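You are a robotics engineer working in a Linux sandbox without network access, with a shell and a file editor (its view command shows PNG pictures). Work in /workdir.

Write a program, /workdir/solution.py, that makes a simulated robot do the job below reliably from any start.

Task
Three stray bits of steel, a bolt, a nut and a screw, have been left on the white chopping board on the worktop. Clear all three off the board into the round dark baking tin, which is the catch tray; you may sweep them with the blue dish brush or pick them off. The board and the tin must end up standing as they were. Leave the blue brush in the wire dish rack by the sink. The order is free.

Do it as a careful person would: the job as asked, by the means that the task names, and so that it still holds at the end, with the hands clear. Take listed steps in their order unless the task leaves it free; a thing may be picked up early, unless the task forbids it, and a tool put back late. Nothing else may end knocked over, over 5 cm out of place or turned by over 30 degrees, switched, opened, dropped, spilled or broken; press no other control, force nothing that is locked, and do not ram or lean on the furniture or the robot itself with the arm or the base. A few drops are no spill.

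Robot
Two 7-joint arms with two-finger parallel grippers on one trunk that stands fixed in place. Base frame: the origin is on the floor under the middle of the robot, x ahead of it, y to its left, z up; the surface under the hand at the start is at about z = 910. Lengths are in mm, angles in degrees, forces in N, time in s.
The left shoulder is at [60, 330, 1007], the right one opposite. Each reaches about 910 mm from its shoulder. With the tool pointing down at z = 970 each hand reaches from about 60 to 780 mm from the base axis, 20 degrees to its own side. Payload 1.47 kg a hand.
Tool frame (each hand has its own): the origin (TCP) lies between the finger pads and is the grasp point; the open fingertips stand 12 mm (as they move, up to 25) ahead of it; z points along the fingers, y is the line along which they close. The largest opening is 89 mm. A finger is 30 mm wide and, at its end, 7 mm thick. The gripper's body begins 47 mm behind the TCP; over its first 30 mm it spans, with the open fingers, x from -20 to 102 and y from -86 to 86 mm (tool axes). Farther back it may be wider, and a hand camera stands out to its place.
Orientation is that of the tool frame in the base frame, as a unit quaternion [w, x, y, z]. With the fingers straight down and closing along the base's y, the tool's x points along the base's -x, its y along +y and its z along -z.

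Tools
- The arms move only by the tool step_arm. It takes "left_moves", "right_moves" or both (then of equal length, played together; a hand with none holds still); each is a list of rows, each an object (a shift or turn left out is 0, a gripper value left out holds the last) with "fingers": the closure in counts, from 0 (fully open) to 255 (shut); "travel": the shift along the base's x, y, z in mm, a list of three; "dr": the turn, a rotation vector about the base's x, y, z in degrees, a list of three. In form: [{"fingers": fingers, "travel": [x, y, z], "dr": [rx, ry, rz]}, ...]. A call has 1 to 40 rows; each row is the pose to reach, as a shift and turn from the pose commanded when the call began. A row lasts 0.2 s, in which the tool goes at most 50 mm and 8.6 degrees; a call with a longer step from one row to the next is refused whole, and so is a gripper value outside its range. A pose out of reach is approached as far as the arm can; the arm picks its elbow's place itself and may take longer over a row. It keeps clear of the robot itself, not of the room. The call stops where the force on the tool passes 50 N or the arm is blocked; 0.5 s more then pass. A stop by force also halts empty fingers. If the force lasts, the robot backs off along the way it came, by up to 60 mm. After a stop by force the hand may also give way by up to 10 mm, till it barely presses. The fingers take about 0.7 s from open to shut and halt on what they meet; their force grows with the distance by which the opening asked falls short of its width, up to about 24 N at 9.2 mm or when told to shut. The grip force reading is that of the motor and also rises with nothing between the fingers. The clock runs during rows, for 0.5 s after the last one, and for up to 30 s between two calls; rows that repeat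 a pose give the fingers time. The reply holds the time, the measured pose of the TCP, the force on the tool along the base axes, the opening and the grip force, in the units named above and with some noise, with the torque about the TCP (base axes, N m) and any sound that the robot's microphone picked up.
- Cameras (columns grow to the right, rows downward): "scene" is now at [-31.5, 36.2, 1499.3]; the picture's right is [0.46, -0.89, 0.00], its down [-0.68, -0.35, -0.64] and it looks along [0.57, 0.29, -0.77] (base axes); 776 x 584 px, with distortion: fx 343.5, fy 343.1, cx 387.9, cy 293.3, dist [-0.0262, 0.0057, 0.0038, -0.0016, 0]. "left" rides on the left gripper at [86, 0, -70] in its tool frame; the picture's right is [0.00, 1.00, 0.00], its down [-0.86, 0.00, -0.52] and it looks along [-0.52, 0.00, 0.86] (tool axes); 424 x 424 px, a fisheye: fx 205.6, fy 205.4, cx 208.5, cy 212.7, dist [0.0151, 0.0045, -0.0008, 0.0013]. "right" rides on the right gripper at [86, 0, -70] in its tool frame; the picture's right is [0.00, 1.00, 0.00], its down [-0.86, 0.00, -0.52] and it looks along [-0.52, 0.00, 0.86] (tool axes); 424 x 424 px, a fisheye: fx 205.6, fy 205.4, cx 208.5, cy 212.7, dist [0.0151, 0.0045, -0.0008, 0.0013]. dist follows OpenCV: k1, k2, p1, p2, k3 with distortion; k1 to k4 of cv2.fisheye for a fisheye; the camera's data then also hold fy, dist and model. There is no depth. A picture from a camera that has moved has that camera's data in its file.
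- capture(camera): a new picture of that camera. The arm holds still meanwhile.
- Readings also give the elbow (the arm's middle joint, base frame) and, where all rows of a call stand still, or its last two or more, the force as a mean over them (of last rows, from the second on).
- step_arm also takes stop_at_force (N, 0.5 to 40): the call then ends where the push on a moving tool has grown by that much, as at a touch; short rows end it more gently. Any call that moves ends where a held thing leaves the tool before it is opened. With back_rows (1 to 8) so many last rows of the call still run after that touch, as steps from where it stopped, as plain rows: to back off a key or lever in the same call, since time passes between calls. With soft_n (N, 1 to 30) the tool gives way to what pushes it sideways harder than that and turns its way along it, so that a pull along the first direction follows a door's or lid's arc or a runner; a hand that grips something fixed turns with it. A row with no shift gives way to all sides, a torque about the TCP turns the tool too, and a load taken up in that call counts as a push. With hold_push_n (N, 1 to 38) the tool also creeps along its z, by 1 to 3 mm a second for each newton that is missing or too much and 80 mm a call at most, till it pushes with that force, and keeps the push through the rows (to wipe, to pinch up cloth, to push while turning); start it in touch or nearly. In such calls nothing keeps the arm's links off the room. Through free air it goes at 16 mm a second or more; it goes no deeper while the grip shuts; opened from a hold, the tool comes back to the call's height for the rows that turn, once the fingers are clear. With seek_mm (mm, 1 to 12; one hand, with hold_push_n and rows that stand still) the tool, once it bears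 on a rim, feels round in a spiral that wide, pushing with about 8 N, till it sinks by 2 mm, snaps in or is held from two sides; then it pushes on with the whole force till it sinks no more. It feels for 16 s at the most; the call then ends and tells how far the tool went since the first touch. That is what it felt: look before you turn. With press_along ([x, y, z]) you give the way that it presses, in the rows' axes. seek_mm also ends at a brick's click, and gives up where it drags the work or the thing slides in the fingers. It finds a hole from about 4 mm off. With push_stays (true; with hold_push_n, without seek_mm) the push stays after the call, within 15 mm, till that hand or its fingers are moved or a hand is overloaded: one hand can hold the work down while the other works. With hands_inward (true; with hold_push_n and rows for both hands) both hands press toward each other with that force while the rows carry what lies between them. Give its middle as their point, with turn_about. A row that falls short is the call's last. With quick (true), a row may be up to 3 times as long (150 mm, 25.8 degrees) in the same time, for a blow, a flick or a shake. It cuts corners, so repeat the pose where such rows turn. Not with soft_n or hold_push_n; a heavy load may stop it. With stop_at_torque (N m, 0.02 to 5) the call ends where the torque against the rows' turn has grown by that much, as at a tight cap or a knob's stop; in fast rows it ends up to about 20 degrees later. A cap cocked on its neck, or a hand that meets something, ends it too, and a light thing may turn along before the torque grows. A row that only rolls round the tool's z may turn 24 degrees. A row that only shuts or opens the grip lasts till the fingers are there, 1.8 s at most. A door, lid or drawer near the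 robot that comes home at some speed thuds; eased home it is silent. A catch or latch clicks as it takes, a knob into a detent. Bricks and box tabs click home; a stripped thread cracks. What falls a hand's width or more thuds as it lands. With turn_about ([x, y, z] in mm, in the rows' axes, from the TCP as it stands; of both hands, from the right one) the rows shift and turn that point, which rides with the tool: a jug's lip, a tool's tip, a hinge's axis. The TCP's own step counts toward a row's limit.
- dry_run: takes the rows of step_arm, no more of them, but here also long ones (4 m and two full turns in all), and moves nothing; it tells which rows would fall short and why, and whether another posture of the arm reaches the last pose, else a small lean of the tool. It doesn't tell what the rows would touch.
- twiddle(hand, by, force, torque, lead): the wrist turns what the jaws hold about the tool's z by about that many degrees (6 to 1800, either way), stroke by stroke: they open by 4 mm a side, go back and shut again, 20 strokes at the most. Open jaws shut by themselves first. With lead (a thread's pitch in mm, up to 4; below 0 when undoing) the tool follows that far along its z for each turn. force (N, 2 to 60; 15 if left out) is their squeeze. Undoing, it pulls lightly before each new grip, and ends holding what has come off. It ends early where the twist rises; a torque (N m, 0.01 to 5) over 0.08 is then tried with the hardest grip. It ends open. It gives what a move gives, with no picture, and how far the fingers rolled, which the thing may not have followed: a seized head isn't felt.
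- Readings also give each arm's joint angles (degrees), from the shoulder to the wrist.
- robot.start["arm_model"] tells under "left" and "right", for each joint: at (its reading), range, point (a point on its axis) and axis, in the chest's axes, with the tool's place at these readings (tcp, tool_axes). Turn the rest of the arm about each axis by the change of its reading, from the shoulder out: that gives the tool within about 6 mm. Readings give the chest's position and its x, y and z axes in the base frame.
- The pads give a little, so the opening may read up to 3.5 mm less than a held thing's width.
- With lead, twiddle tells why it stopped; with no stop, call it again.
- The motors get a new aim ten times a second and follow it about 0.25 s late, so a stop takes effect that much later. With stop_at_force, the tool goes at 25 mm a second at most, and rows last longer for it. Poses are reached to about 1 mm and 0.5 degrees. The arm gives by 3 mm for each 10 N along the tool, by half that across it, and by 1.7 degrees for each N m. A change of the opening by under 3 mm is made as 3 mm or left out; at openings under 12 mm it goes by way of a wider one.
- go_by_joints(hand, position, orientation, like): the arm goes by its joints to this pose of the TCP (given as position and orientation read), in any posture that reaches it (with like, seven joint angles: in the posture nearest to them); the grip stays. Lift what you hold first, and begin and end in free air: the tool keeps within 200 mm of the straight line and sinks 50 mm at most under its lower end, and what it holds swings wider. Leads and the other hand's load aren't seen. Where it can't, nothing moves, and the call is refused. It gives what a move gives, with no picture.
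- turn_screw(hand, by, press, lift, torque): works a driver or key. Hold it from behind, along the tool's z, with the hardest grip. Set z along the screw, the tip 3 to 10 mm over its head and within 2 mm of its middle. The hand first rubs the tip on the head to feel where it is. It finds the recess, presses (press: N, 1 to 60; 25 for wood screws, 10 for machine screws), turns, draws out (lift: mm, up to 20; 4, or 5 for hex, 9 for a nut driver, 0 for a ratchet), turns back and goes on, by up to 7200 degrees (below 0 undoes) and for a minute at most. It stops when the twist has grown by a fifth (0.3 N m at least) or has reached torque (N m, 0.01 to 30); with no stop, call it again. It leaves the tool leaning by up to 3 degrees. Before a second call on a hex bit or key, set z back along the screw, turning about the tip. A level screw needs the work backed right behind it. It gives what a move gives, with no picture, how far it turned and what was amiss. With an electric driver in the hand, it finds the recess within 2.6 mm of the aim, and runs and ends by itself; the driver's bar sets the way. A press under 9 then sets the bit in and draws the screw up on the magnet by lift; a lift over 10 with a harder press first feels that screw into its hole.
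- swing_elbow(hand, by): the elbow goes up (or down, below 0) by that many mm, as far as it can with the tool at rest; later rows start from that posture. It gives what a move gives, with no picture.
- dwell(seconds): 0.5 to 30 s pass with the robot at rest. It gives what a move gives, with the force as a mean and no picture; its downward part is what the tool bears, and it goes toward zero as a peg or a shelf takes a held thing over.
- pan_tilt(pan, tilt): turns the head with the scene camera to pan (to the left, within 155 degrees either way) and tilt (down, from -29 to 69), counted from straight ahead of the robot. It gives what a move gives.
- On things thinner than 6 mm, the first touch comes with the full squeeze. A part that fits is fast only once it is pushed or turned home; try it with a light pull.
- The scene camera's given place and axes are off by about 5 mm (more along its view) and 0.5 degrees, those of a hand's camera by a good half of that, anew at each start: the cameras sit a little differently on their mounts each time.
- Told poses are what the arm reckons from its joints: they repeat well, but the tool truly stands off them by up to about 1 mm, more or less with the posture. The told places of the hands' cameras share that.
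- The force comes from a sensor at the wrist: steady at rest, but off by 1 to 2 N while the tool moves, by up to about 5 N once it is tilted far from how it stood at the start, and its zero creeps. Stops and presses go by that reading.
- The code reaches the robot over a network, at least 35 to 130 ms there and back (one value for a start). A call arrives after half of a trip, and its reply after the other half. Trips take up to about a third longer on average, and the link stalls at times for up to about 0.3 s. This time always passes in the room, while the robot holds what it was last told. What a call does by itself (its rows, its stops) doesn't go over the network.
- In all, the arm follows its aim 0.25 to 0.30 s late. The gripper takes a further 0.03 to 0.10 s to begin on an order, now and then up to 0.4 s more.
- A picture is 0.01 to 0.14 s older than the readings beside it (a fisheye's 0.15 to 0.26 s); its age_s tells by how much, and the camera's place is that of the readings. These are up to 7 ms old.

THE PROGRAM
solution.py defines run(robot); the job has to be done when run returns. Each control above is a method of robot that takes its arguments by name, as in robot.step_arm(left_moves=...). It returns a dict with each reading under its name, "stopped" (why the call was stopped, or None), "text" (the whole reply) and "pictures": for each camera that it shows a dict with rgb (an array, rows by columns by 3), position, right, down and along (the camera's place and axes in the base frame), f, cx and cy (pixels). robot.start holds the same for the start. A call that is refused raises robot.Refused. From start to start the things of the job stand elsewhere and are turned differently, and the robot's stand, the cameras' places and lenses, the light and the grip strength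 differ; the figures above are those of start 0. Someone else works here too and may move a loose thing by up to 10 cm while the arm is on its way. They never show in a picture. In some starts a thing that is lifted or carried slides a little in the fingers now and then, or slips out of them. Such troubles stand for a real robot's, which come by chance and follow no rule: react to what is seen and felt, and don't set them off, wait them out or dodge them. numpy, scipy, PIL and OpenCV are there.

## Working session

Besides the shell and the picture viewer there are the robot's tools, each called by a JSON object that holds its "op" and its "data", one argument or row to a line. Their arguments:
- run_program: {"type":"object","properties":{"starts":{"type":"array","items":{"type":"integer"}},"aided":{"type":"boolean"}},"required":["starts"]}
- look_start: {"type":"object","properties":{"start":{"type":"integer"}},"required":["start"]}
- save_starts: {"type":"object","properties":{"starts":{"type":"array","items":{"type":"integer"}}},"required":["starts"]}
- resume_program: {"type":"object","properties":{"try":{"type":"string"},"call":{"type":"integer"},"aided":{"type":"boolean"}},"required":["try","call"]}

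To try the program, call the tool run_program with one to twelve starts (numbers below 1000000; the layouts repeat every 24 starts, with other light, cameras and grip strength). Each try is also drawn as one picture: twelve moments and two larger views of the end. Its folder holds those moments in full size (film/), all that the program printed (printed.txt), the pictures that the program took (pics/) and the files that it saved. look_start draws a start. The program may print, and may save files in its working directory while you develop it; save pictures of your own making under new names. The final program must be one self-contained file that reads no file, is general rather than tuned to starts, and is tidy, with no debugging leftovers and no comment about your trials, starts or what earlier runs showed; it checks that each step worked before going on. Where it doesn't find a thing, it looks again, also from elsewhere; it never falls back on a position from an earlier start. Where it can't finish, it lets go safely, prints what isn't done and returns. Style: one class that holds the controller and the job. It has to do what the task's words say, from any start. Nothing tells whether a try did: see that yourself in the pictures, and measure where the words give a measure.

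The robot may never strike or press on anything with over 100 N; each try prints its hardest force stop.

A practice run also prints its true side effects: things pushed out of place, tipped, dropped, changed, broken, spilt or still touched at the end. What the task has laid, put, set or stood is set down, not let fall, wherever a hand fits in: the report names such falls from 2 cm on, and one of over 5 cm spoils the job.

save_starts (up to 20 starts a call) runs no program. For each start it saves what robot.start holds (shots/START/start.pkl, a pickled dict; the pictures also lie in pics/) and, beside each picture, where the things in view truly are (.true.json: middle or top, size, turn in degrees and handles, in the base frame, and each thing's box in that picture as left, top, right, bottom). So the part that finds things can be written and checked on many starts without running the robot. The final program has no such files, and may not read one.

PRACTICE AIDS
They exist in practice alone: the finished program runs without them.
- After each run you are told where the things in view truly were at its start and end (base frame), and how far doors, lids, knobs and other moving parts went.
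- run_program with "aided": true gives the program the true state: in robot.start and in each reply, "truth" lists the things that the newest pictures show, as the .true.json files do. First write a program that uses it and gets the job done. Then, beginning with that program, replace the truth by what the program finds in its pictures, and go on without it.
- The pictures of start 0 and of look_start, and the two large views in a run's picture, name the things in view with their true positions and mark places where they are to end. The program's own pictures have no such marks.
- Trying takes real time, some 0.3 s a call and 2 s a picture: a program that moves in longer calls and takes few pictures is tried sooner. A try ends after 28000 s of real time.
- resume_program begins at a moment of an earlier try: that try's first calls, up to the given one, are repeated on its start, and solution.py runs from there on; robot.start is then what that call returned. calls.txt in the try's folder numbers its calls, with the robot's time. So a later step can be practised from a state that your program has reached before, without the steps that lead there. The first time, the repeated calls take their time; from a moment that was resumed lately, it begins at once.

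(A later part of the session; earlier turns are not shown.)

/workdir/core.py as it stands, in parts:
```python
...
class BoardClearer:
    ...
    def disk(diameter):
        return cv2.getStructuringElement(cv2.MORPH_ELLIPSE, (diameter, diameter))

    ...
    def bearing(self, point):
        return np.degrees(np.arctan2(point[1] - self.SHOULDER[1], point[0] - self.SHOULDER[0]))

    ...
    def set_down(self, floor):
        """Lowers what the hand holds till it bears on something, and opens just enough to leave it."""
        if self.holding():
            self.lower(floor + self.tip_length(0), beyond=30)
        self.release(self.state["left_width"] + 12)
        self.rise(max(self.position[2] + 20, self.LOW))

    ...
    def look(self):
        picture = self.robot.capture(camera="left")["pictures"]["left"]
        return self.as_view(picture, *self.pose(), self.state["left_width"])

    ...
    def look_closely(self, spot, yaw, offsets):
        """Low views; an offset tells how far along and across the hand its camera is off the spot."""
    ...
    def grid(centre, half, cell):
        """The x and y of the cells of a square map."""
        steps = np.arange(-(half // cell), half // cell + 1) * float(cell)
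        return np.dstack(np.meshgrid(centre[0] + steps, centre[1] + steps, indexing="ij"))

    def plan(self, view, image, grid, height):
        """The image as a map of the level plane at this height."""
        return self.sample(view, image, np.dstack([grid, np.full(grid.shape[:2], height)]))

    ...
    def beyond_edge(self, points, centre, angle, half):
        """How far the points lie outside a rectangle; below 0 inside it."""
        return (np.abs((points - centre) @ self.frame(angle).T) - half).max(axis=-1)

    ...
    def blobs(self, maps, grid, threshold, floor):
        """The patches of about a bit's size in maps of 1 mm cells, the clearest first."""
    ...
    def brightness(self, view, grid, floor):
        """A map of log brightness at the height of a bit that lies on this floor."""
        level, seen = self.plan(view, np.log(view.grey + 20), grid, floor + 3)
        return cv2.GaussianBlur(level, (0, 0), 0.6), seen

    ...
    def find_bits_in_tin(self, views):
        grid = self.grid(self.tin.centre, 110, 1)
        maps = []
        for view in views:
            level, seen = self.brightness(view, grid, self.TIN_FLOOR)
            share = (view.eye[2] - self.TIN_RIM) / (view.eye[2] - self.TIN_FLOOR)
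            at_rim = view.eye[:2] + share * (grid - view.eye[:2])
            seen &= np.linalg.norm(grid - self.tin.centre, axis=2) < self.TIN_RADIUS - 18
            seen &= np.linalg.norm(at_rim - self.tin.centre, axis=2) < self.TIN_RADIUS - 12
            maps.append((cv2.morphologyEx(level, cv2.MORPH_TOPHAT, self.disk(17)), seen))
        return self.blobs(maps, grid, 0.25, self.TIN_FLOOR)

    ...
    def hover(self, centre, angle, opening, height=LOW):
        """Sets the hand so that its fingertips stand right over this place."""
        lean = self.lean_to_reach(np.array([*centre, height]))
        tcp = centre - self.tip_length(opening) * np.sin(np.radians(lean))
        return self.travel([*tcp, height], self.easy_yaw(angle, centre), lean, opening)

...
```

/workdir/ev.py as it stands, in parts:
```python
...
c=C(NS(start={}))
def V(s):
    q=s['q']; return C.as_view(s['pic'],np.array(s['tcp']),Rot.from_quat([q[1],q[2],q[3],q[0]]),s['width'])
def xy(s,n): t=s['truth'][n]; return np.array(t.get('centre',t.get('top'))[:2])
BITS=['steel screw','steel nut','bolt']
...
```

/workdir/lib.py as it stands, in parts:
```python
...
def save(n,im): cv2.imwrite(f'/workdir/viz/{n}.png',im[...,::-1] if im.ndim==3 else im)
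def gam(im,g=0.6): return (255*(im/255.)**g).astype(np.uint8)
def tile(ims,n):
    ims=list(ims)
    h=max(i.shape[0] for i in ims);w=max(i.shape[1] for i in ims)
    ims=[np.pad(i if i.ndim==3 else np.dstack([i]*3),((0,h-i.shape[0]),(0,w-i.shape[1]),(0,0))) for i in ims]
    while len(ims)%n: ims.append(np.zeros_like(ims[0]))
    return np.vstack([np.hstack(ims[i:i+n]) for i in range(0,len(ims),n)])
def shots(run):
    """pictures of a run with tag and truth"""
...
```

```bash
cd /workdir && cut -c1-230 runs/006_start26/log.txt | grep -v -E "^  [0-9.]+ l n.*(  )$" | head -120; grep -A14 "pick_bit" runs/006_start26/log.txt | head -30 | cut -c1-200
```

```text
  3.2 r n13 [279.4, -350.1, 1218.7] F [0.4, 0.2, -0.3] w 88.7 0.0 J [  34  -43  -17  107  -12  114 -138] Ez 1254  
  pic 0 look/survey/clear_board
  pic 1 look/survey/clear_board
  pic 2 look/survey/clear_board
find_board -> {cen=[483. 237.] ang=0 sco=0.76} (1.3s)
find_tin -> {cen=[658. -40.] ang=0 sco=0.26} (0.2s)
  pic 3 look/look_closely/bits_on_board
  pic 4 look/look_closely/bits_on_board
find_board -> {cen=[480. 237.] ang=0 sco=0.72} (0.9s)
find_bits_on_board -> [{cen=[522.1 269.4] ang=-179.7 len=36.2 wid=17.2 sco=154.3 flo=921.0}, {cen=[447.1 269.1] ang=-165.9 len=19.1 wid=15.2 sco=88.9 flo=921.0}, {cen=[482. 202.] ang=177.8 len=33.9 wid=11.5 sco=67.1 flo=921.0}] (0
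bits_on_board -> [{cen=[522.1 269.4] ang=-179.7 len=36.2 wid=17.2 sco=154.3 flo=921.0}, {cen=[447.1 269.1] ang=-165.9 len=19.1 wid=15.2 sco=88.9 flo=921.0}, {cen=[482. 202.] ang=177.8 len=33.9 wid=11.5 sco=67.1 flo=921.0}] (1.0s)
  pic 5 look/pick_bit/g
find_bits_on_board -> [{cen=[524.  270.2] ang=178.6 len=36.0 wid=13.4 sco=116.1 flo=921.0}, {cen=[450.1 271.1] ang=-179.1 len=19.8 wid=16.0 sco=104.6 flo=921.0}, {cen=[356.1 207. ] ang=89.7 len=38.0 wid=6.0 sco=52.5 flo=921.0}, {c
lower -> 945.4 (0.0s)
grip -> True (0.0s)
pick_bit -> True (0.1s)
   MOVED bolt [527.0, 270.0, 926.0] [625.0, -57.0, 975.0] -122.0 4
  pic 6 look/put_in_tin/g
find_tin -> {cen=[662. -40.] ang=0 sco=0.31} (0.1s)
lower -> 939.7 (0.0s)
lower -> 939.7 (0.0s)
put_in_tin -> True (0.1s)
   MOVED bolt [625.0, -57.0, 975.0] [626.0, -57.0, 919.0] -122.0 0
  pic 7 look/look_closely/count_bits_in_tin
find_tin -> {cen=[662. -38.] ang=0 sco=0.27} (0.1s)
find_bits_in_tin -> [{cen=[622.2 -52.9] ang=145.9 len=31.4 wid=6.7 sco=219.8 flo=914.0}, {cen=[604.6   0.5] ang=55.4 len=63.1 wid=11.6 sco=183.1 flo=914.0}] (0.0s)
count_bits_in_tin -> 2 (0.1s)
NOTE count 2 vs 1
  pic 8 look/look_closely/bits_on_board
  pic 9 look/look_closely/bits_on_board
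find_board -> {cen=[480. 237.] ang=0 sco=0.71} (0.9s)
find_bits_on_board -> [{cen=[447.5 268.8] ang=-170.4 len=19.0 wid=15.4 sco=83.7 flo=921.0}, {cen=[481.8 201.9] ang=179.2 len=32.3 wid=11.2 sco=68.0 flo=921.0}] (0.1s)
bits_on_board -> [{cen=[447.5 268.8] ang=-170.4 len=19.0 wid=15.4 sco=83.7 flo=921.0}, {cen=[481.8 201.9] ang=179.2 len=32.3 wid=11.2 sco=68.0 flo=921.0}] (1.0s)
  pic 10 look/pick_bit/g
find_bits_on_board -> [{cen=[449.1 270.1] ang=174.3 len=18.5 wid=14.0 sco=104.1 flo=921.0}, {cen=[482.3 202.7] ang=180.0 len=31.4 wid=11.4 sco=72.4 flo=921.0}] (0.0s)
lower -> 945.5 (0.0s)
grip -> True (0.0s)
pick_bit -> True (0.1s)
   MOVED steel nut [447.0, 270.0, 924.0] [677.0, -47.0, 973.0] -112.0 14
  pic 11 look/put_in_tin/g
find_tin -> {cen=[664. -38.] ang=0 sco=0.33} (0.1s)
lower -> 941.7 (0.0s)
lower -> 941.7 (0.0s)
put_in_tin -> True (0.1s)
   MOVED steel nut [677.0, -47.0, 973.0] [677.0, -46.0, 917.0] -105.0 0
  pic 12 look/look_closely/count_bits_in_tin
find_tin -> {cen=[662. -38.] ang=0 sco=0.26} (0.1s)
find_bits_in_tin -> [{cen=[622.3 -53.3] ang=145.5 len=30.8 wid=6.8 sco=203.7 flo=914.0}, {cen=[673.4 -44.7] ang=60.3 len=14.3 wid=14.3 sco=147.5 flo=914.0}, {cen=[605.7   1.3] ang=54.8 len=62.5 wid=10.2 sco=139.7 flo=914.0}] (0.0s
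count_bits_in_tin -> 3 (0.1s)
  pic 13 look/look_closely/bits_on_board
  pic 14 look/look_closely/bits_on_board
find_board -> {cen=[480. 237.] ang=0 sco=0.73} (1.0s)
find_bits_on_board -> [{cen=[482.  201.7] ang=177.1 len=32.7 wid=11.5 sco=64.0 flo=921.0}] (0.1s)
bits_on_board -> [{cen=[482.  201.7] ang=177.1 len=32.7 wid=11.5 sco=64.0 flo=921.0}] (1.1s)
  pic 15 look/pick_bit/g
find_bits_on_board -> [{cen=[483.5 200.2] ang=-178.2 len=33.0 wid=7.0 sco=71.7 flo=921.0}, {cen=[354.4 256.9] ang=88.2 len=38.1 wid=9.0 sco=62.7 flo=921.0}, {cen=[369.5 146.2] ang=167.4 len=25.9 wid=6.3 sco=26.3 flo=921.0}] (0.0s)
lower -> 945.5 (0.0s)
grip -> True (0.0s)
pick_bit -> True (0.1s)
   MOVED steel screw [487.0, 200.0, 925.0] [629.0, -55.0, 975.0] -121.0 5
  pic 16 look/put_in_tin/g
find_tin -> {cen=[664. -40.] ang=0 sco=0.31} (0.1s)
lower -> 949.2 (0.0s)
lower -> 949.0 (0.0s)
put_in_tin -> True (0.1s)
   MOVED steel screw [629.0, -55.0, 975.0] [640.0, -34.0, 918.0] -116.0 0
  pic 17 look/look_closely/count_bits_in_tin
find_tin -> {cen=[662. -38.] ang=0 sco=0.28} (0.1s)
find_bits_in_tin -> [{cen=[623.2 -53.5] ang=145.3 len=30.8 wid=6.9 sco=211.8 flo=914.0}, {cen=[673.5 -44.6] ang=127.2 len=14.4 wid=14.5 sco=148.4 flo=914.0}, {cen=[605.7   0.6] ang=55.4 len=65.4 wid=9.9 sco=132.7 flo=914.0}, {cen=
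count_bits_in_tin -> 4 (0.1s)
  pic 18 look/look_closely/bits_on_board
  pic 19 look/look_closely/bits_on_board
find_board -> {cen=[480. 237.] ang=0 sco=0.72} (1.0s)
find_bits_on_board -> [] (0.1s)
bits_on_board -> [] (1.1s)
clear_board -> True (6.5s)
  pic 20 look/survey/put_brush_away
  pic 21 look/survey/put_brush_away
find_rack -> {cen=[588. 742.] ang=-1 sco=0.24} (0.8s)
find_brush -> {cen=[483.  416.5] hei=929.0 ang=-179.3 slo=0.00 mis=38.5} (0.0s)
lies_in_rack -> False (0.0s)
  pic 22 look/survey/put_brush_away
  pic 23 look/survey/put_brush_away
find_brush -> {cen=[482.7 413.7] hei=924.9 ang=179.1 slo=0.00 mis=13.7} (0.1s)
  pic 24 look/pick_brush/g
refind_brush -> {cen=[488.9 420.6] ang=179.6 len=223.6 wid=41.1 hei=924.9 slo=0.00} (0.0s)
lower -> 932.6 (0.0s)
grip -> True (0.0s)
pick_brush -> True (0.1s)
lower -> 967.2 (0.0s)
lay_in_rack -> None (0.0s)
   MOVED dish brush [487.0, 420.0, 930.0] [585.0, 685.0, 960.0] -1.0 4
  pic 25 look/survey/put_brush_away
  pic 26 look/survey/put_brush_away
find_rack -> {cen=[586. 742.] ang=-1 sco=0.22} (0.8s)
find_brush -> {cen=[578.5 681.5] hei=959.9 ang=178.9 slo=0.00 mis=21.5} (0.1s)
lies_in_rack -> True (0.0s)
put_brush_away -> True (2.0s)
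  pic 5 look/pick_bit/g
find_bits_on_board -> [{cen=[524.  270.2] ang=178.6 len=36.0 wid=13.4 sco=116.1 flo=921.0}, {cen=[450.1 271.1] ang=-179.1 len=19.8 wid=16.0 sco=104.6 flo=921.0}, {cen=[356.1 207. ] ang=89.7 len=38.0 w
  29.4 l n4 [524.2, 269.7, 995.2] F [-0.1, 0.0, -0.3] w 34.0 0.0 J [ 10  -1  -3 114   0  68   6] Ez 1301  
  32.6 l n4 [524.4, 270.5, 952.8] F [0.0, 0.0, 0.0] w 34.0 0.2 J [ 10   1  -3 119   0  61   6] Ez 1299  
  34.7 l n11 [524.3, 270.8, 945.4] F [0.0, 0.1, 0.5] w 34.0 0.0 J [ 10   1  -3 119   0  60   6] Ez 1299 stopped in row 8 (left hand): the force on the tool changed by as much as was asked; the command
lower -> 945.4 (0.0s)
  36.0 l n1 [524.3, 270.8, 945.8] F [0.3, 0.2, 1.2] w 9.7 27.9 J [ 10   1  -3 119   0  60   6] Ez 1299  
grip -> True (0.0s)
  37.2 l n3 [524.1, 270.4, 994.8] F [0.2, -0.2, -0.6] w 9.7 27.7 J [ 10  -1  -2 114   0  68   6] Ez 1301  
pick_bit -> True (0.1s)
  39.6 l n9 [621.8, -54.9, 995.2] F [-0.2, 0.0, 0.3] w 9.7 27.3 J [30 44 10 50 -7 82  5] Ez 1181  
   MOVED bolt [527.0, 270.0, 926.0] [625.0, -57.0, 975.0] -122.0 4
  pic 6 look/put_in_tin/g
find_tin -> {cen=[662. -40.] ang=0 sco=0.31} (0.1s)
  42.4 l n5 [621.5, -54.3, 945.4] F [0.1, -0.2, -0.2] w 9.7 27.8 J [29 43 10 61 -7 73  6] Ez 1187  
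  44.5 l n10 [621.8, -54.8, 939.7] F [-0.2, 0.0, 0.4] w 9.7 28.1 J [29 43 10 61 -7 72  6] Ez 1187 stopped in row 8 (left hand): the force on the tool changed by as much as was asked; the commanded pos
lower -> 939.7 (0.0s)
  45.9 l n21 [621.9, -54.8, 939.7] F [-0.2, 0.1, 0.4] w 9.7 28.1 J [29 43 10 61 -7 72  6] Ez 1187 stopped in row 4 (left hand): the force on the tool changed by as much as was asked; the commanded pos
lower -> 939.7 (0.0s)
  47.0 l n1 [621.9, -54.8, 939.9] F [0.0, 0.0, 0.0] w 21.7 0.0 J [29 43 10 61 -7 72  6] Ez 1187  
  48.0 l n2 [621.0, -55.0, 993.6] F [-0.2, 0.0, -0.7] w 21.7 0.0 J [30 44 10 51 -7 82  6] Ez 1182  
put_in_tin -> True (0.1s)
  49.5 l n4 [605.7, -5.3, 1005.6] F [0.1, -0.3, -0.3] w 88.7 0.0 J [26 36 10 60 -6 84  3] Ez 1212  
   MOVED bolt [625.0, -57.0, 975.0] [626.0, -57.0, 919.0] -122.0 0
--
  pic 10 look/pick_bit/g
find_bits_on_board -> [{cen=[449.1 270.1] ang=174.3 len=18.5 wid=14.0 sco=104.1 flo=921.0}, {cen=[482.3 202.7] ang=180.0 len=31.4 wid=11.4 sco=72.4 flo=921.0}] (0.0s)
  57.7 l n4 [449.0, 269.9, 995.2] F [0.0, -0.3, -0.2] w 34.8 0.0 J [ 12 -15  -3 128   0  68   0] Ez 1303  
  60.1 l n4 [448.6, 269.7, 952.2] F [0.0, -0.4, -0.1] w 34.8 0.1 J [ 12 -13  -3 134   0  60   0] Ez 1304  
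  62.0 l n10 [448.5, 269.9, 945.5] F [0.2, -0.3, 0.0] w 34.8 0.1 J [ 12 -13  -3 134   0  59   0] Ez 1304 stopped in row 7 (left hand): the force on the tool changed by as much as was asked; the comman
```

View /workdir/runs/006_start26/film.png

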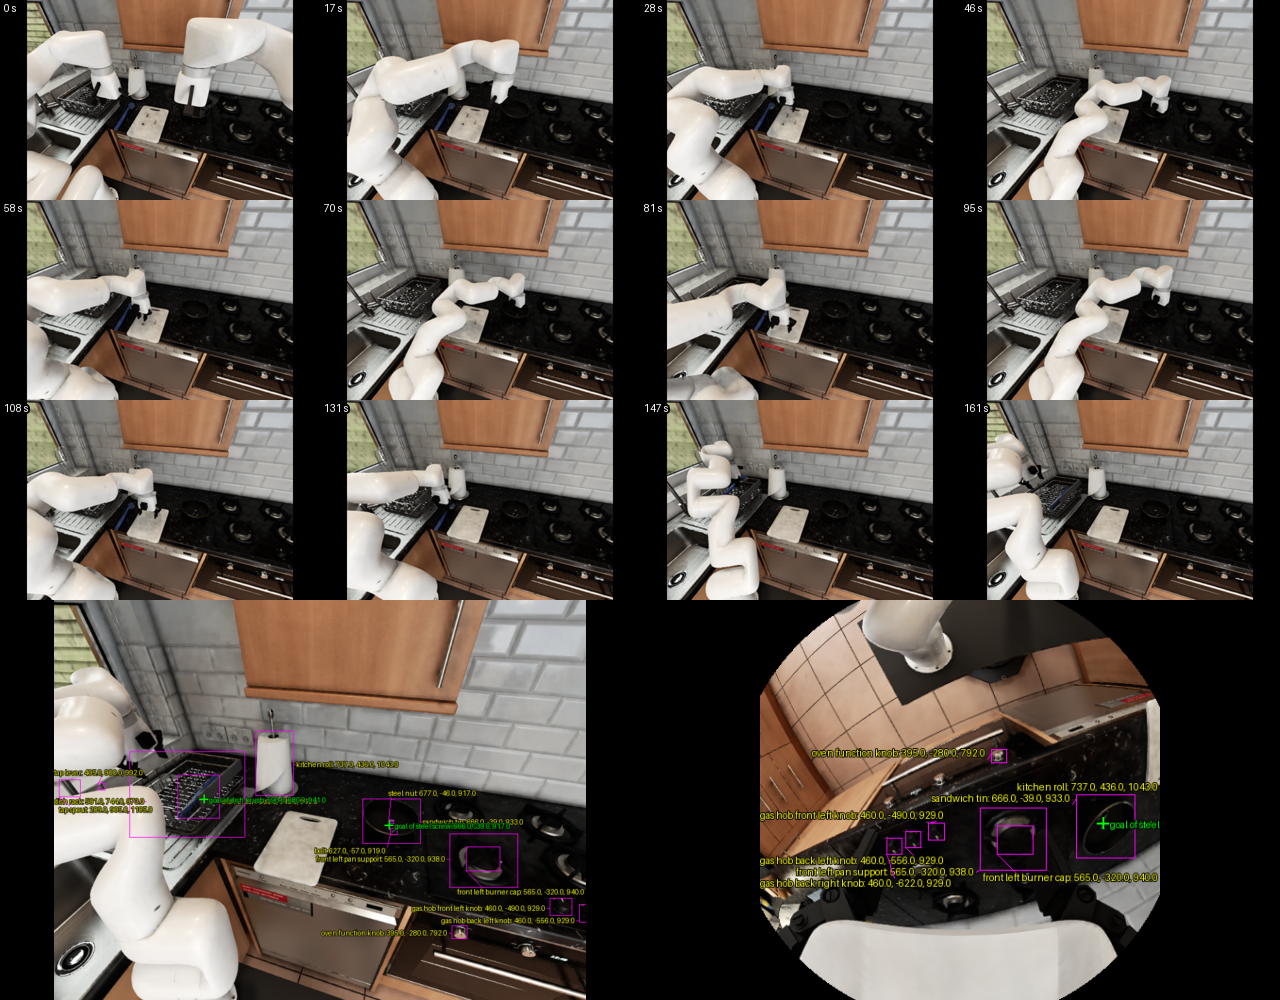

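```bash
cd /workdir && cat > dbg1.py <<'E'
from ev import *
ims=[]
for r,idx in (('006_start26',[7,17]),('006_start24',[17])):
  sh=shots('runs/'+r)
  for i in idx:
    v=V(sh[i]); g=c.grid(xy(sh[i],'sandwich tin'),106,1)
    rgb,_=c.plan(v,v.rgb,g,917.); lv,_=c.brightness(v,g,914)
    up=lambda a: cv2.resize(np.clip(a,0,255).astype(np.uint8)[::-1,::-1],(424,424),interpolation=cv2.INTER_NEAREST)
    ims+=[v.rgb.astype(np.uint8),gam(up(rgb)),up(cv2.morphologyEx(lv,cv2.MORPH_TOPHAT,c.disk(17))*200)]
save('d1',tile(ims,3))
E
python dbg1.py
```

```text
(no output)
```

View /workdir/viz/d1.png

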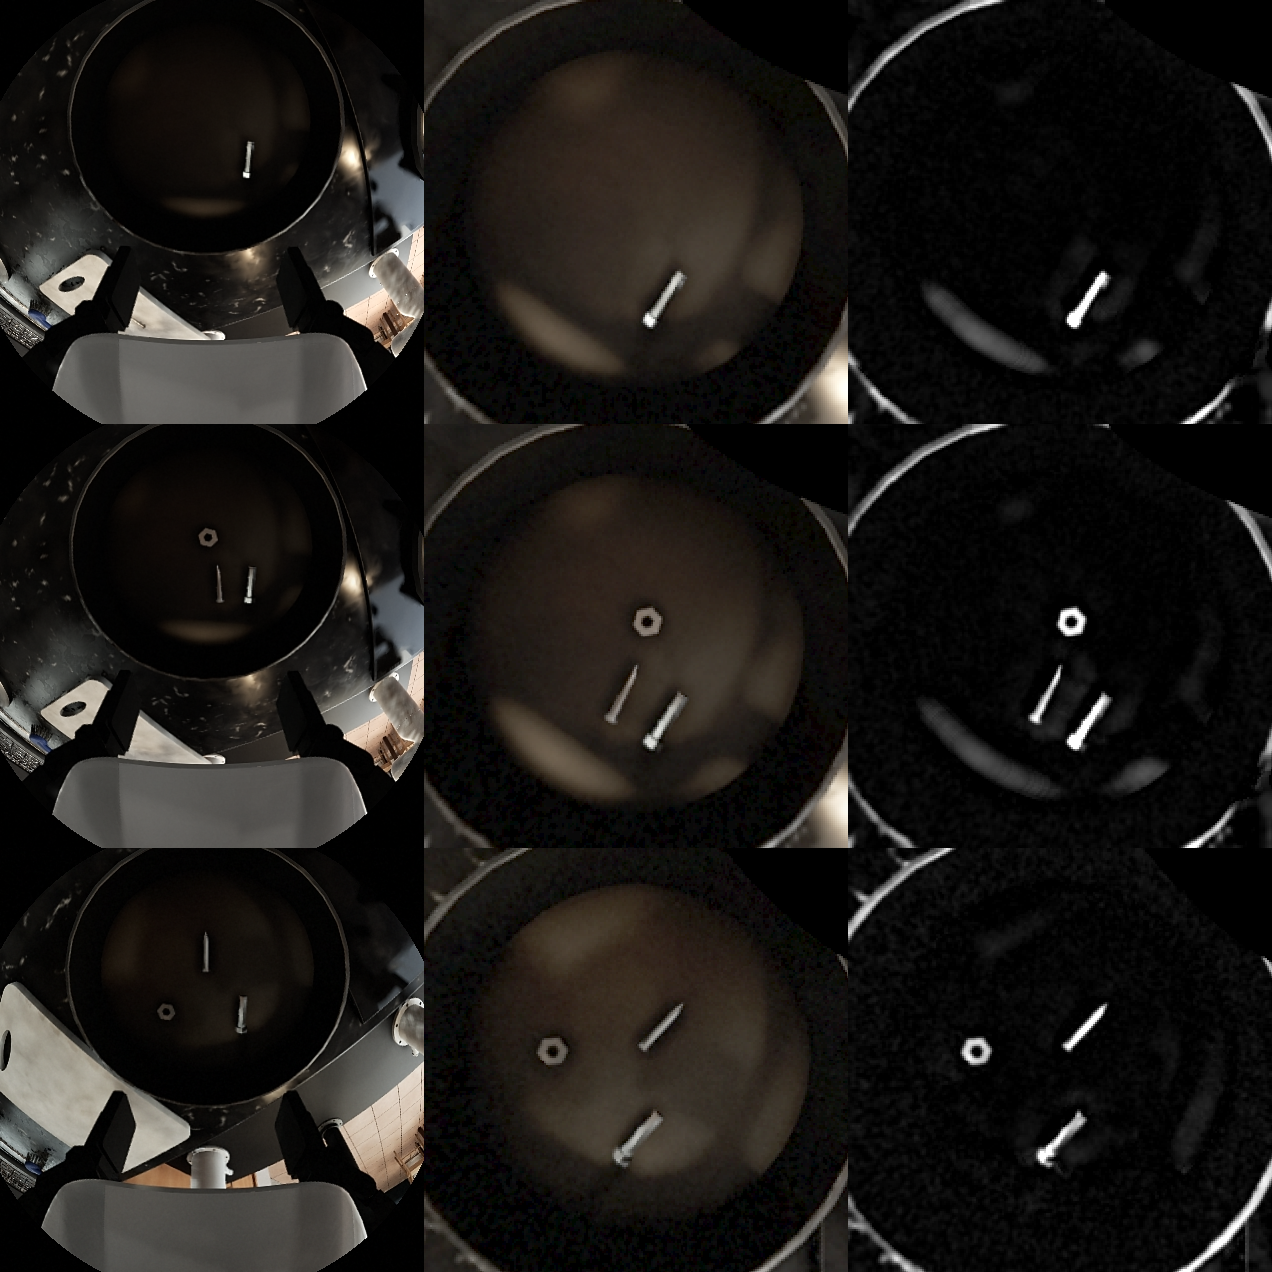

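```bash
cd /workdir && python - <<'E'
s=open('core.py').read()
s=s.replace("cv2.MORPH_TOPHAT, self.disk(17)), seen))\n        return self.blobs(maps, grid, 0.25, self.TIN_FLOOR)","cv2.MORPH_TOPHAT, self.disk(9)), seen))\n        return self.blobs(maps, grid, 0.25, self.TIN_FLOOR)")
open('core.py','w').write(s)
E
cat > devdata.py <<'E'

class Dev2(Dev):
    """sets the bits down on the worktop and takes views of them"""
    def put_in_tin(s):
        rng = np.random.default_rng(int(s.state['t'] * 10))
        s.put = getattr(s, 'put', [])
        edge = s.T['dish rack']['top'][0] - 200 if 'dish rack' in s.T else 390
        br = s.T.get('dish brush')
        for _ in range(5000):
            p = (s.board.centre + s.tin.centre) / 2 + rng.uniform(-170, 170, 2)
            if s.beyond_edge(p, s.board.centre, s.board.angle, s.BOARD_HALF) > 32 and np.linalg.norm(p - s.tin.centre) > 135 and edge + 50 < p[0] < 700 and -90 < p[1] < 300 and all(np.linalg.norm(p - q) > 60 for q in s.put): break
        s.put.append(p)
        s.hover(p, rng.uniform(-60, 60), 0); s.set_down(s.WORKTOP)
        if len(s.put) == 3:
            for p in s.put:
                q = p + rng.uniform(-70, 70, 2)
                s.look_closely(q, s.bearing(q) - 180, [(45, -35), (5, 35)])
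                s.hover(p, s.bearing(p), s.OPEN); s.look()
            raise KeyboardInterrupt
        return True
    def count_bits_in_tin(s): return 0
def run(robot):
    d = Dev2(robot)
    try: d.run()
    except KeyboardInterrupt: print(d.put, d.notes)
E
cat core.py devtail.py devdata.py > solution.py && python -c "import solution"
```

```text
(no output)
```

{"op": "run_program", "data": {
  "starts": [25,29,32,35],
  "aided": true
}}

```text
start 25: the program ran to its end; ended at 104 s after 76 calls; force stops 0; side effects: none; picture: runs/007_start25/film.png
truly, at the start (base frame, mm): bolt middle [600.0, 254.0, 926.0], turned -90.0 degrees; sandwich tin middle [475.0, -7.0, 933.0], turned 6.0 degrees; steel nut middle [520.0, 254.0, 924.0], turned -90.0 degrees; dish brush middle [545.0, 424.0, 930.0], turned -151.0 degrees; dish rack top [590.0, 730.0, 941.0], turned 0.0 degrees; dishwasher start button middle [404.0, 95.0, 794.0], slid to -0.0 (shut 0.0, open 3.0); dishwasher programme button middle [404.0, 151.0, 794.0], slid to -0.0 (shut 0.0, open 3.0); chopping board middle [560.0, 224.0, 915.0], turned 0.0 degrees; dishwasher power button middle [404.0, 406.0, 794.0], slid to -0.0 (shut 0.0, open 3.0); front left burner cap middle [565.0, -270.0, 940.0], turned -90.0 degrees; front left pan support middle [565.0, -270.0, 938.0], turned -90.0 degrees; oven function knob middle [395.0, -230.0, 792.0], turned to 0.0 degrees (shut 0.0, open 180.0)
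truly, at the end (base frame, mm): bolt middle [679.0, 12.0, 915.0], turned -123.0 degrees; sandwich tin middle [475.0, -7.0, 933.0], turned 6.0 degrees; steel nut middle [600.0, 69.0, 913.0], turned -111.0 degrees; steel screw middle [625.0, -52.0, 914.0], turned -89.0 degrees; dish brush middle [545.0, 424.0, 930.0], turned -151.0 degrees; dish rack top [590.0, 730.0, 941.0], turned 0.0 degrees; front left burner cap middle [565.0, -270.0, 940.0], turned -90.0 degrees; front left pan support middle [565.0, -270.0, 938.0], turned -90.0 degrees; back left burner cap middle [805.0, -245.0, 940.0], turned -90.0 degrees; back left pan support middle [805.0, -245.0, 938.0], turned -90.0 degrees; chopping board middle [560.0, 224.0, 915.0], turned 0.0 degrees; gas hob front left knob middle [460.0, -440.0, 929.0], turned to 0.0 degrees (shut 0.0, open 160.0); gas hob back left knob middle [460.0, -506.0, 929.0], turned to 0.0 degrees (shut 0.0, open 160.0); dishwasher start button middle [404.0, 95.0, 794.0], slid to -0.0 (shut 0.0, open 3.0); oven function knob middle [395.0, -230.0, 792.0], turned to 0.0 degrees (shut 0.0, open 180.0); dishwasher programme button middle [404.0, 151.0, 794.0], slid to -0.0 (shut 0.0, open 3.0)
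truly, parts that move: dishwasher start button slides from 0 (shut) to 3 (open) mm: -0 at the start, -0 to -0 on the way, -0 at the end; dishwasher programme button slides from 0 (shut) to 3 (open) mm: -0 at the start, -0 to -0 on the way, -0 at the end; dishwasher power button slides from 0 (shut) to 3 (open) mm: -0 at the start, -0 to -0 on the way, -0 at the end; oven function knob turns from 0 (shut) to 180 (open) degrees: 0 at the start, 0 to 0 on the way, 0 at the end; gas hob front left knob turns from 0 (shut) to 160 (open) degrees: 0 at the start, 0 to 0 on the way, 0 at the end; gas hob back left knob turns from 0 (shut) to 160 (open) degrees: 0 at the start, 0 to 0 on the way, 0 at the end; gas hob back right knob turns from 0 (shut) to 160 (open) degrees: 0 at the start, 0 to 0 on the way, 0 at the end; oven temperature knob turns from 0 (shut) to 260 (open) degrees: 0 at the start, 0 to 0 on the way, 0 at the end
[array([678.4,  12.5]), array([603.2,  68. ]), array([622. , -50.6])] []

start 29: the program ran to its end; ended at 120 s after 88 calls; force stops 0; side effects: none; picture: runs/007_start29/film.png
truly, at the start (base frame, mm): bolt middle [478.0, 270.0, 926.0], turned -90.0 degrees; sandwich tin middle [518.0, -1.0, 933.0], turned -170.0 degrees; steel nut middle [398.0, 270.0, 924.0], turned -90.0 degrees; steel screw middle [438.0, 200.0, 925.0], turned -90.0 degrees; dish brush middle [438.0, 420.0, 930.0], turned 0.0 degrees; dish rack top [540.0, 680.0, 941.0], turned 0.0 degrees; chopping board middle [438.0, 240.0, 915.0], turned 0.0 degrees; dishwasher start button middle [354.0, 45.0, 794.0], slid to -0.0 (shut 0.0, open 3.0); dishwasher programme button middle [354.0, 101.0, 794.0], slid to -0.0 (shut 0.0, open 3.0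)
truly, at the end (base frame, mm): bolt middle [618.0, 261.0, 915.0], turned -113.0 degrees; sandwich tin middle [518.0, -1.0, 933.0], turned -170.0 degrees; steel nut middle [409.0, 85.0, 913.0], turned 41.0 degrees; steel screw middle [625.0, 138.0, 914.0], turned -59.0 degrees; dish brush middle [438.0, 420.0, 930.0], turned 0.0 degrees; chopping board middle [439.0, 245.0, 915.0], turned -1.0 degrees; kitchen roll middle [688.0, 436.0, 1043.0], turned -90.0 degrees; kitchen roll holder middle [703.0, 425.0, 1084.0], turned -90.0 degrees; gas hob front left knob middle [410.0, -490.0, 929.0], turned to 0.0 degrees (shut 0.0, open 160.0); dishwasher power button middle [354.0, 356.0, 794.0], slid to -0.0 (shut 0.0, open 3.0); front left burner cap middle [515.0, -320.0, 940.0], turned -90.0 degrees; front left pan support middle [515.0, -320.0, 938.0], turned -90.0 degrees; gas hob back left knob middle [410.0, -556.0, 929.0], turned to 0.0 degrees (shut 0.0, open 160.0); dishwasher programme button middle [354.0, 101.0, 794.0], slid to -0.0 (shut 0.0, open 3.0); dishwasher start button middle [354.0, 45.0, 794.0], slid to -0.0 (shut 0.0, open 3.0); oven function knob middle [345.0, -280.0, 792.0], turned to 0.0 degrees (shut 0.0, open 180.0)
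truly, parts that move: dishwasher start button slides from 0 (shut) to 3 (open) mm: -0 at the start, -0 to -0 on the way, -0 at the end; dishwasher programme button slides from 0 (shut) to 3 (open) mm: -0 at the start, -0 to -0 on the way, -0 at the end; gas hob front left knob turns from 0 (shut) to 160 (open) degrees: 0 at the start, 0 to 0 on the way, 0 at the end; gas hob back left knob turns from 0 (shut) to 160 (open) degrees: 0 at the start, 0 to 0 on the way, 0 at the end; gas hob back right knob turns from 0 (shut) to 160 (open) degrees: 0 at the start, 0 to 0 on the way, 0 at the end; oven function knob turns from 0 (shut) to 180 (open) degrees: 0 at the start, 0 to 0 on the way, 0 at the end; oven temperature knob turns from 0 (shut) to 260 (open) degrees: 0 at the start, 0 to 0 on the way, 0 at the end; gas hob front right knob turns from 0 (shut) to 160 (open) degrees: 0 at the start, 0 to 0 on the way, 0 at the end
[array([619.1, 137.1]), array([416.4,  94.2]), array([610.8, 265.9])] ['pick_bit failed t=31.5']

start 32: the program ran to its end; ended at 111 s after 82 calls; force stops 0; side effects: none; picture: runs/007_start32/film.png
truly, at the start (base frame, mm): bolt middle [445.0, 320.0, 926.0], turned -90.0 degrees; sandwich tin middle [420.0, 41.0, 933.0], turned -166.0 degrees; steel nut middle [365.0, 320.0, 924.0], turned -90.0 degrees; steel screw middle [405.0, 250.0, 925.0], turned -90.0 degrees; dish brush middle [431.0, 478.0, 930.0], turned -23.0 degrees; dish rack top [490.0, 730.0, 941.0], turned 0.0 degrees; chopping board middle [405.0, 290.0, 915.0], turned 0.0 degrees; dishwasher start button middle [304.0, 95.0, 794.0], slid to -0.0 (shut 0.0, open 3.0); dishwasher programme button middle [304.0, 151.0, 794.0], slid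 to -0.0 (shut 0.0, open 3.0); front left burner cap middle [465.0, -270.0, 940.0], turned -90.0 degrees; front left pan support middle [465.0, -270.0, 938.0], turned -90.0 degrees; oven function knob middle [295.0, -230.0, 792.0], turned to 0.0 degrees (shut 0.0, open 180.0)
truly, at the end (base frame, mm): bolt middle [569.0, 21.0, 915.0], turned -100.0 degrees; sandwich tin middle [420.0, 41.0, 933.0], turned -166.0 degrees; steel nut middle [500.0, 154.0, 913.0], turned -92.0 degrees; steel screw middle [549.0, 108.0, 914.0], turned -48.0 degrees; dish brush middle [431.0, 478.0, 930.0], turned -23.0 degrees; dish rack top [490.0, 730.0, 941.0], turned 0.0 degrees; chopping board middle [405.0, 290.0, 915.0], turned 0.0 degrees; gas hob front left knob middle [360.0, -440.0, 929.0], turned to 0.0 degrees (shut 0.0, open 160.0); gas hob back left knob middle [360.0, -506.0, 929.0], turned to 0.0 degrees (shut 0.0, open 160.0); dishwasher programme button middle [304.0, 151.0, 794.0], slid to -0.0 (shut 0.0, open 3.0); dishwasher start button middle [304.0, 95.0, 794.0], slid to -0.0 (shut 0.0, open 3.0); front left burner cap middle [465.0, -270.0, 940.0], turned -90.0 degrees; front left pan support middle [465.0, -270.0, 938.0], turned -90.0 degrees; gas hob back right knob middle [360.0, -572.0, 929.0], turned to 0.0 degrees (shut 0.0, open 160.0); oven temperature knob middle [295.0, -405.0, 792.0], turned to 0.0 degrees (shut 0.0, open 260.0); kitchen roll middle [655.0, 486.0, 1043.0], turned -90.0 degrees
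truly, parts that move: dishwasher start button slides from 0 (shut) to 3 (open) mm: -0 at the start, -0 to -0 on the way, -0 at the end; dishwasher programme button slides from 0 (shut) to 3 (open) mm: -0 at the start, -0 to -0 on the way, -0 at the end; oven function knob turns from 0 (shut) to 180 (open) degrees: 0 at the start, 0 to 0 on the way, 0 at the end; gas hob front left knob turns from 0 (shut) to 160 (open) degrees: 0 at the start, 0 to 0 on the way, 0 at the end; gas hob back left knob turns from 0 (shut) to 160 (open) degrees: 0 at the start, 0 to 0 on the way, 0 at the end; gas hob back right knob turns from 0 (shut) to 160 (open) degrees: 0 at the start, 0 to 0 on the way, 0 at the end; oven temperature knob turns from 0 (shut) to 260 (open) degrees: 0 at the start, 0 to 0 on the way, 0 at the end; gas hob front right knob turns from 0 (shut) to 160 (open) degrees: 0 at the start, 0 to 0 on the way, 0 at the end
[array([564.1,  21.5]), array([545.4, 104.4]), array([502.3, 153.3])] ['pick_bit failed t=71.5']

start 35: the program ran to its end; ended at 102 s after 76 calls; force stops 0; side effects: none; picture: runs/007_start35/film.png
truly, at the start (base frame, mm): bolt middle [557.0, 320.0, 926.0], turned -90.0 degrees; sandwich tin middle [545.0, 49.0, 933.0], turned 97.0 degrees; steel nut middle [477.0, 320.0, 924.0], turned -90.0 degrees; steel screw middle [517.0, 250.0, 925.0], turned -90.0 degrees; dish brush middle [545.0, 435.0, 930.0], turned 2.0 degrees; dish rack top [590.0, 730.0, 941.0], turned 0.0 degrees; chopping board middle [517.0, 290.0, 915.0], turned 0.0 degrees; dishwasher start button middle [404.0, 95.0, 794.0], slid to -0.0 (shut 0.0, open 3.0); dishwasher programme button middle [404.0, 151.0, 794.0], slid to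 -0.0 (shut 0.0, open 3.0); dishwasher power button middle [404.0, 406.0, 794.0], slid to -0.0 (shut 0.0, open 3.0); front left burner cap middle [565.0, -270.0, 940.0], turned -90.0 degrees; front left pan support middle [565.0, -270.0, 938.0], turned -90.0 degrees; oven function knob middle [395.0, -230.0, 792.0], turned to 0.0 degrees (shut 0.0, open 180.0)
truly, at the end (base frame, mm): bolt middle [688.0, 69.0, 915.0], turned -149.0 degrees; sandwich tin middle [545.0, 49.0, 933.0], turned 97.0 degrees; steel nut middle [437.0, 135.0, 913.0], turned -137.0 degrees; steel screw middle [700.0, 198.0, 914.0], turned -43.0 degrees; dish brush middle [545.0, 435.0, 930.0], turned 2.0 degrees; dish rack top [590.0, 730.0, 941.0], turned 0.0 degrees; chopping board middle [517.0, 290.0, 915.0], turned 0.0 degrees; kitchen roll middle [767.0, 486.0, 1043.0], turned -90.0 degrees; kitchen roll holder middle [782.0, 475.0, 1084.0], turned -90.0 degrees; gas hob front left knob middle [460.0, -440.0, 929.0], turned to 0.0 degrees (shut 0.0, open 160.0); gas hob back left knob middle [460.0, -506.0, 929.0], turned to 0.0 degrees (shut 0.0, open 160.0); dishwasher programme button middle [404.0, 151.0, 794.0], slid to -0.0 (shut 0.0, open 3.0); gas hob back right knob middle [460.0, -572.0, 929.0], turned to 0.0 degrees (shut 0.0, open 160.0); front left burner cap middle [565.0, -270.0, 940.0], turned -90.0 degrees; front left pan support middle [565.0, -270.0, 938.0], turned -90.0 degrees; dishwasher start button middle [404.0, 95.0, 794.0], slid to -0.0 (shut 0.0, open 3.0)
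truly, parts that move: dishwasher start button slides from 0 (shut) to 3 (open) mm: -0 at the start, -0 to -0 on the way, -0 at the end; dishwasher programme button slides from 0 (shut) to 3 (open) mm: -0 at the start, -0 to -0 on the way, -0 at the end; dishwasher power button slides from 0 (shut) to 3 (open) mm: -0 at the start, -0 to -0 on the way, -0 at the end; oven function knob turns from 0 (shut) to 180 (open) degrees: 0 at the start, 0 to 0 on the way, 0 at the end; gas hob front left knob turns from 0 (shut) to 160 (open) degrees: 0 at the start, 0 to 0 on the way, 0 at the end; gas hob back left knob turns from 0 (shut) to 160 (open) degrees: 0 at the start, 0 to 0 on the way, 0 at the end; gas hob back right knob turns from 0 (shut) to 160 (open) degrees: 0 at the start, 0 to 0 on the way, 0 at the end; oven temperature knob turns from 0 (shut) to 260 (open) degrees: 0 at the start, 0 to 0 on the way, 0 at the end
[array([686.8,  70.7]), array([440.1, 131.6]), array([696.7, 196.2])] []
```

```bash
cd /workdir && for r in 29 32; do echo == $r; grep -n -E "MOVED|NOTE|lower ->|grip ->" runs/007_start$r/log.txt | cut -c1-150; done; grep -n -B12 -A3 "MOVED chopping" runs/007_start29/log.txt | cut -c1-200 | head -40
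cat > dbg1.py <<'E'
from ev import *
ims=[]
for r in (25,29,32,35):
  sh=shots(f'runs/007_start{r}'); vs=[V(s) for s in sh]
  ctr=np.mean([xy(sh[-1],n) for n in BITS],axis=0)
  for v in (vs[-9],vs[-5],vs[-3]):
    g=c.grid(v.eye[:2]-[20,0],170,1)
    rgb,seen=c.plan(v,v.rgb,g,913.)
    im=gam(np.clip(rgb,0,255).astype(np.uint8),.7).copy()
    for n in BITS:
        p=xy(sh[-1],n)-g[0,0]; cv2.circle(im,(int(p[1]),int(p[0])),26,(0,160,0),1)
    ims.append(cv2.resize(im[::-1,::-1],(400,400)))
save('d1',tile([ims[i*3+j] for j in range(3) for i in range(4)],4))
E
python dbg1.py
```

```text
== 29
21:   MOVED bolt [478.0, 270.0, 926.0] [449.0, 281.0, 926.0] -90.0 0
27:lower -> 945.5 (0.0s)
29:grip -> False (0.0s)
33:NOTE pick_bit failed t=31.5
35:   MOVED bolt [449.0, 281.0, 926.0] [413.0, 295.0, 926.0] -90.0 0
48:lower -> 945.7 (0.0s)
50:grip -> True (0.0s)
56:lower -> 935.1 (0.0s)
60:   MOVED steel screw [438.0, 200.0, 925.0] [625.0, 138.0, 914.0] -59.0 0
73:lower -> 945.3 (0.0s)
75:grip -> True (0.0s)
81:lower -> 935.5 (0.0s)
85:   MOVED steel nut [398.0, 270.0, 924.0] [409.0, 85.0, 913.0] 41.0 0
98:lower -> 945.4 (0.0s)
100:grip -> True (0.0s)
106:lower -> 935.0 (0.0s)
110:   MOVED bolt [415.0, 295.0, 926.0] [618.0, 261.0, 915.0] -113.0 0
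111:   MOVED chopping board [440.0, 240.0, 915.0] [439.0, 245.0, 915.0] -1.0 0
== 32
26:lower -> 945.5 (0.0s)
28:grip -> True (0.0s)
34:lower -> 935.3 (0.0s)
38:   MOVED bolt [445.0, 320.0, 926.0] [569.0, 21.0, 915.0] -100.0 0
51:lower -> 945.6 (0.0s)
53:grip -> True (0.0s)
59:lower -> 935.3 (0.0s)
63:   MOVED steel screw [405.0, 250.0, 925.0] [549.0, 108.0, 914.0] -48.0 0
71:   MOVED steel nut [365.0, 320.0, 924.0] [307.0, 360.0, 924.0] -89.0 0
75:NOTE pick_bit failed t=71.5
89:lower -> 945.1 (0.0s)
91:grip -> True (0.0s)
97:lower -> 935.4 (0.0s)
101:   MOVED steel nut [307.0, 360.0, 924.0] [500.0, 154.0, 913.0] -92.0 0
99-  95.4 l n1 [408.8, 294.4, 946.0] F [0.4, -1.3, 2.7] w 9.7 27.6 J [-18 -24  22 142  10  60   1] Ez 1295  
100-grip -> True (0.0s)
101-  96.6 l n3 [408.0, 294.9, 994.6] F [0.1, 0.2, 0.1] w 9.7 28.3 J [-18 -26  20 136   9  69   1] Ez 1292  
102-pick_bit -> True (0.1s)
103-  98.6 l n6 [612.2, 265.8, 994.6] F [-0.3, 0.5, -0.4] w 9.7 28.0 J [-14  17  24  92  -7  72 -12] Ez 1273  
104-  101.3 l n5 [611.2, 265.5, 942.1] F [-0.1, 0.1, 0.1] w 9.7 28.4 J [-14  19  23  99  -8  64 -11] Ez 1269  
105-  103.5 l n25 [611.7, 265.4, 935.0] F [0.0, 0.2, 0.9] w 9.7 28.0 J [-13  19  23 100  -8  63 -11] Ez 1268 stopped in row 8 (left hand): the force on the tool changed by as much as was asked; the co
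106-lower -> 935.0 (0.0s)
107-  104.4 l n1 [611.7, 265.5, 935.2] F [-0.2, 0.5, 0.8] w 21.6 0.1 J [-13  19  23 100  -8  63 -11] Ez 1268  
108-  105.4 l n2 [611.2, 265.7, 994.8] F [0.0, 0.2, 0.1] w 21.6 0.0 J [-13  17  23  93  -7  72 -12] Ez 1274  
109-  107.0 l n5 [567.8, 92.4, 1005.2] F [0.4, 0.3, 0.3] w 88.8 0.2 J [ 2 19 28 89 -9 75  9] Ez 1270  
110-   MOVED bolt [415.0, 295.0, 926.0] [618.0, 261.0, 915.0] -113.0 0
111:   MOVED chopping board [440.0, 240.0, 915.0] [439.0, 245.0, 915.0] -1.0 0
112-  pic 15 look/look_closely/put_in_tin
113-  108.5 l n4 [555.3, 170.9, 1004.9] F [0.1, 0.0, 0.5] w 88.8 0.1 J [ -6   9  26 100  -4  71  -1] Ez 1289  
114-  pic 16 look/look_closely/put_in_tin
```

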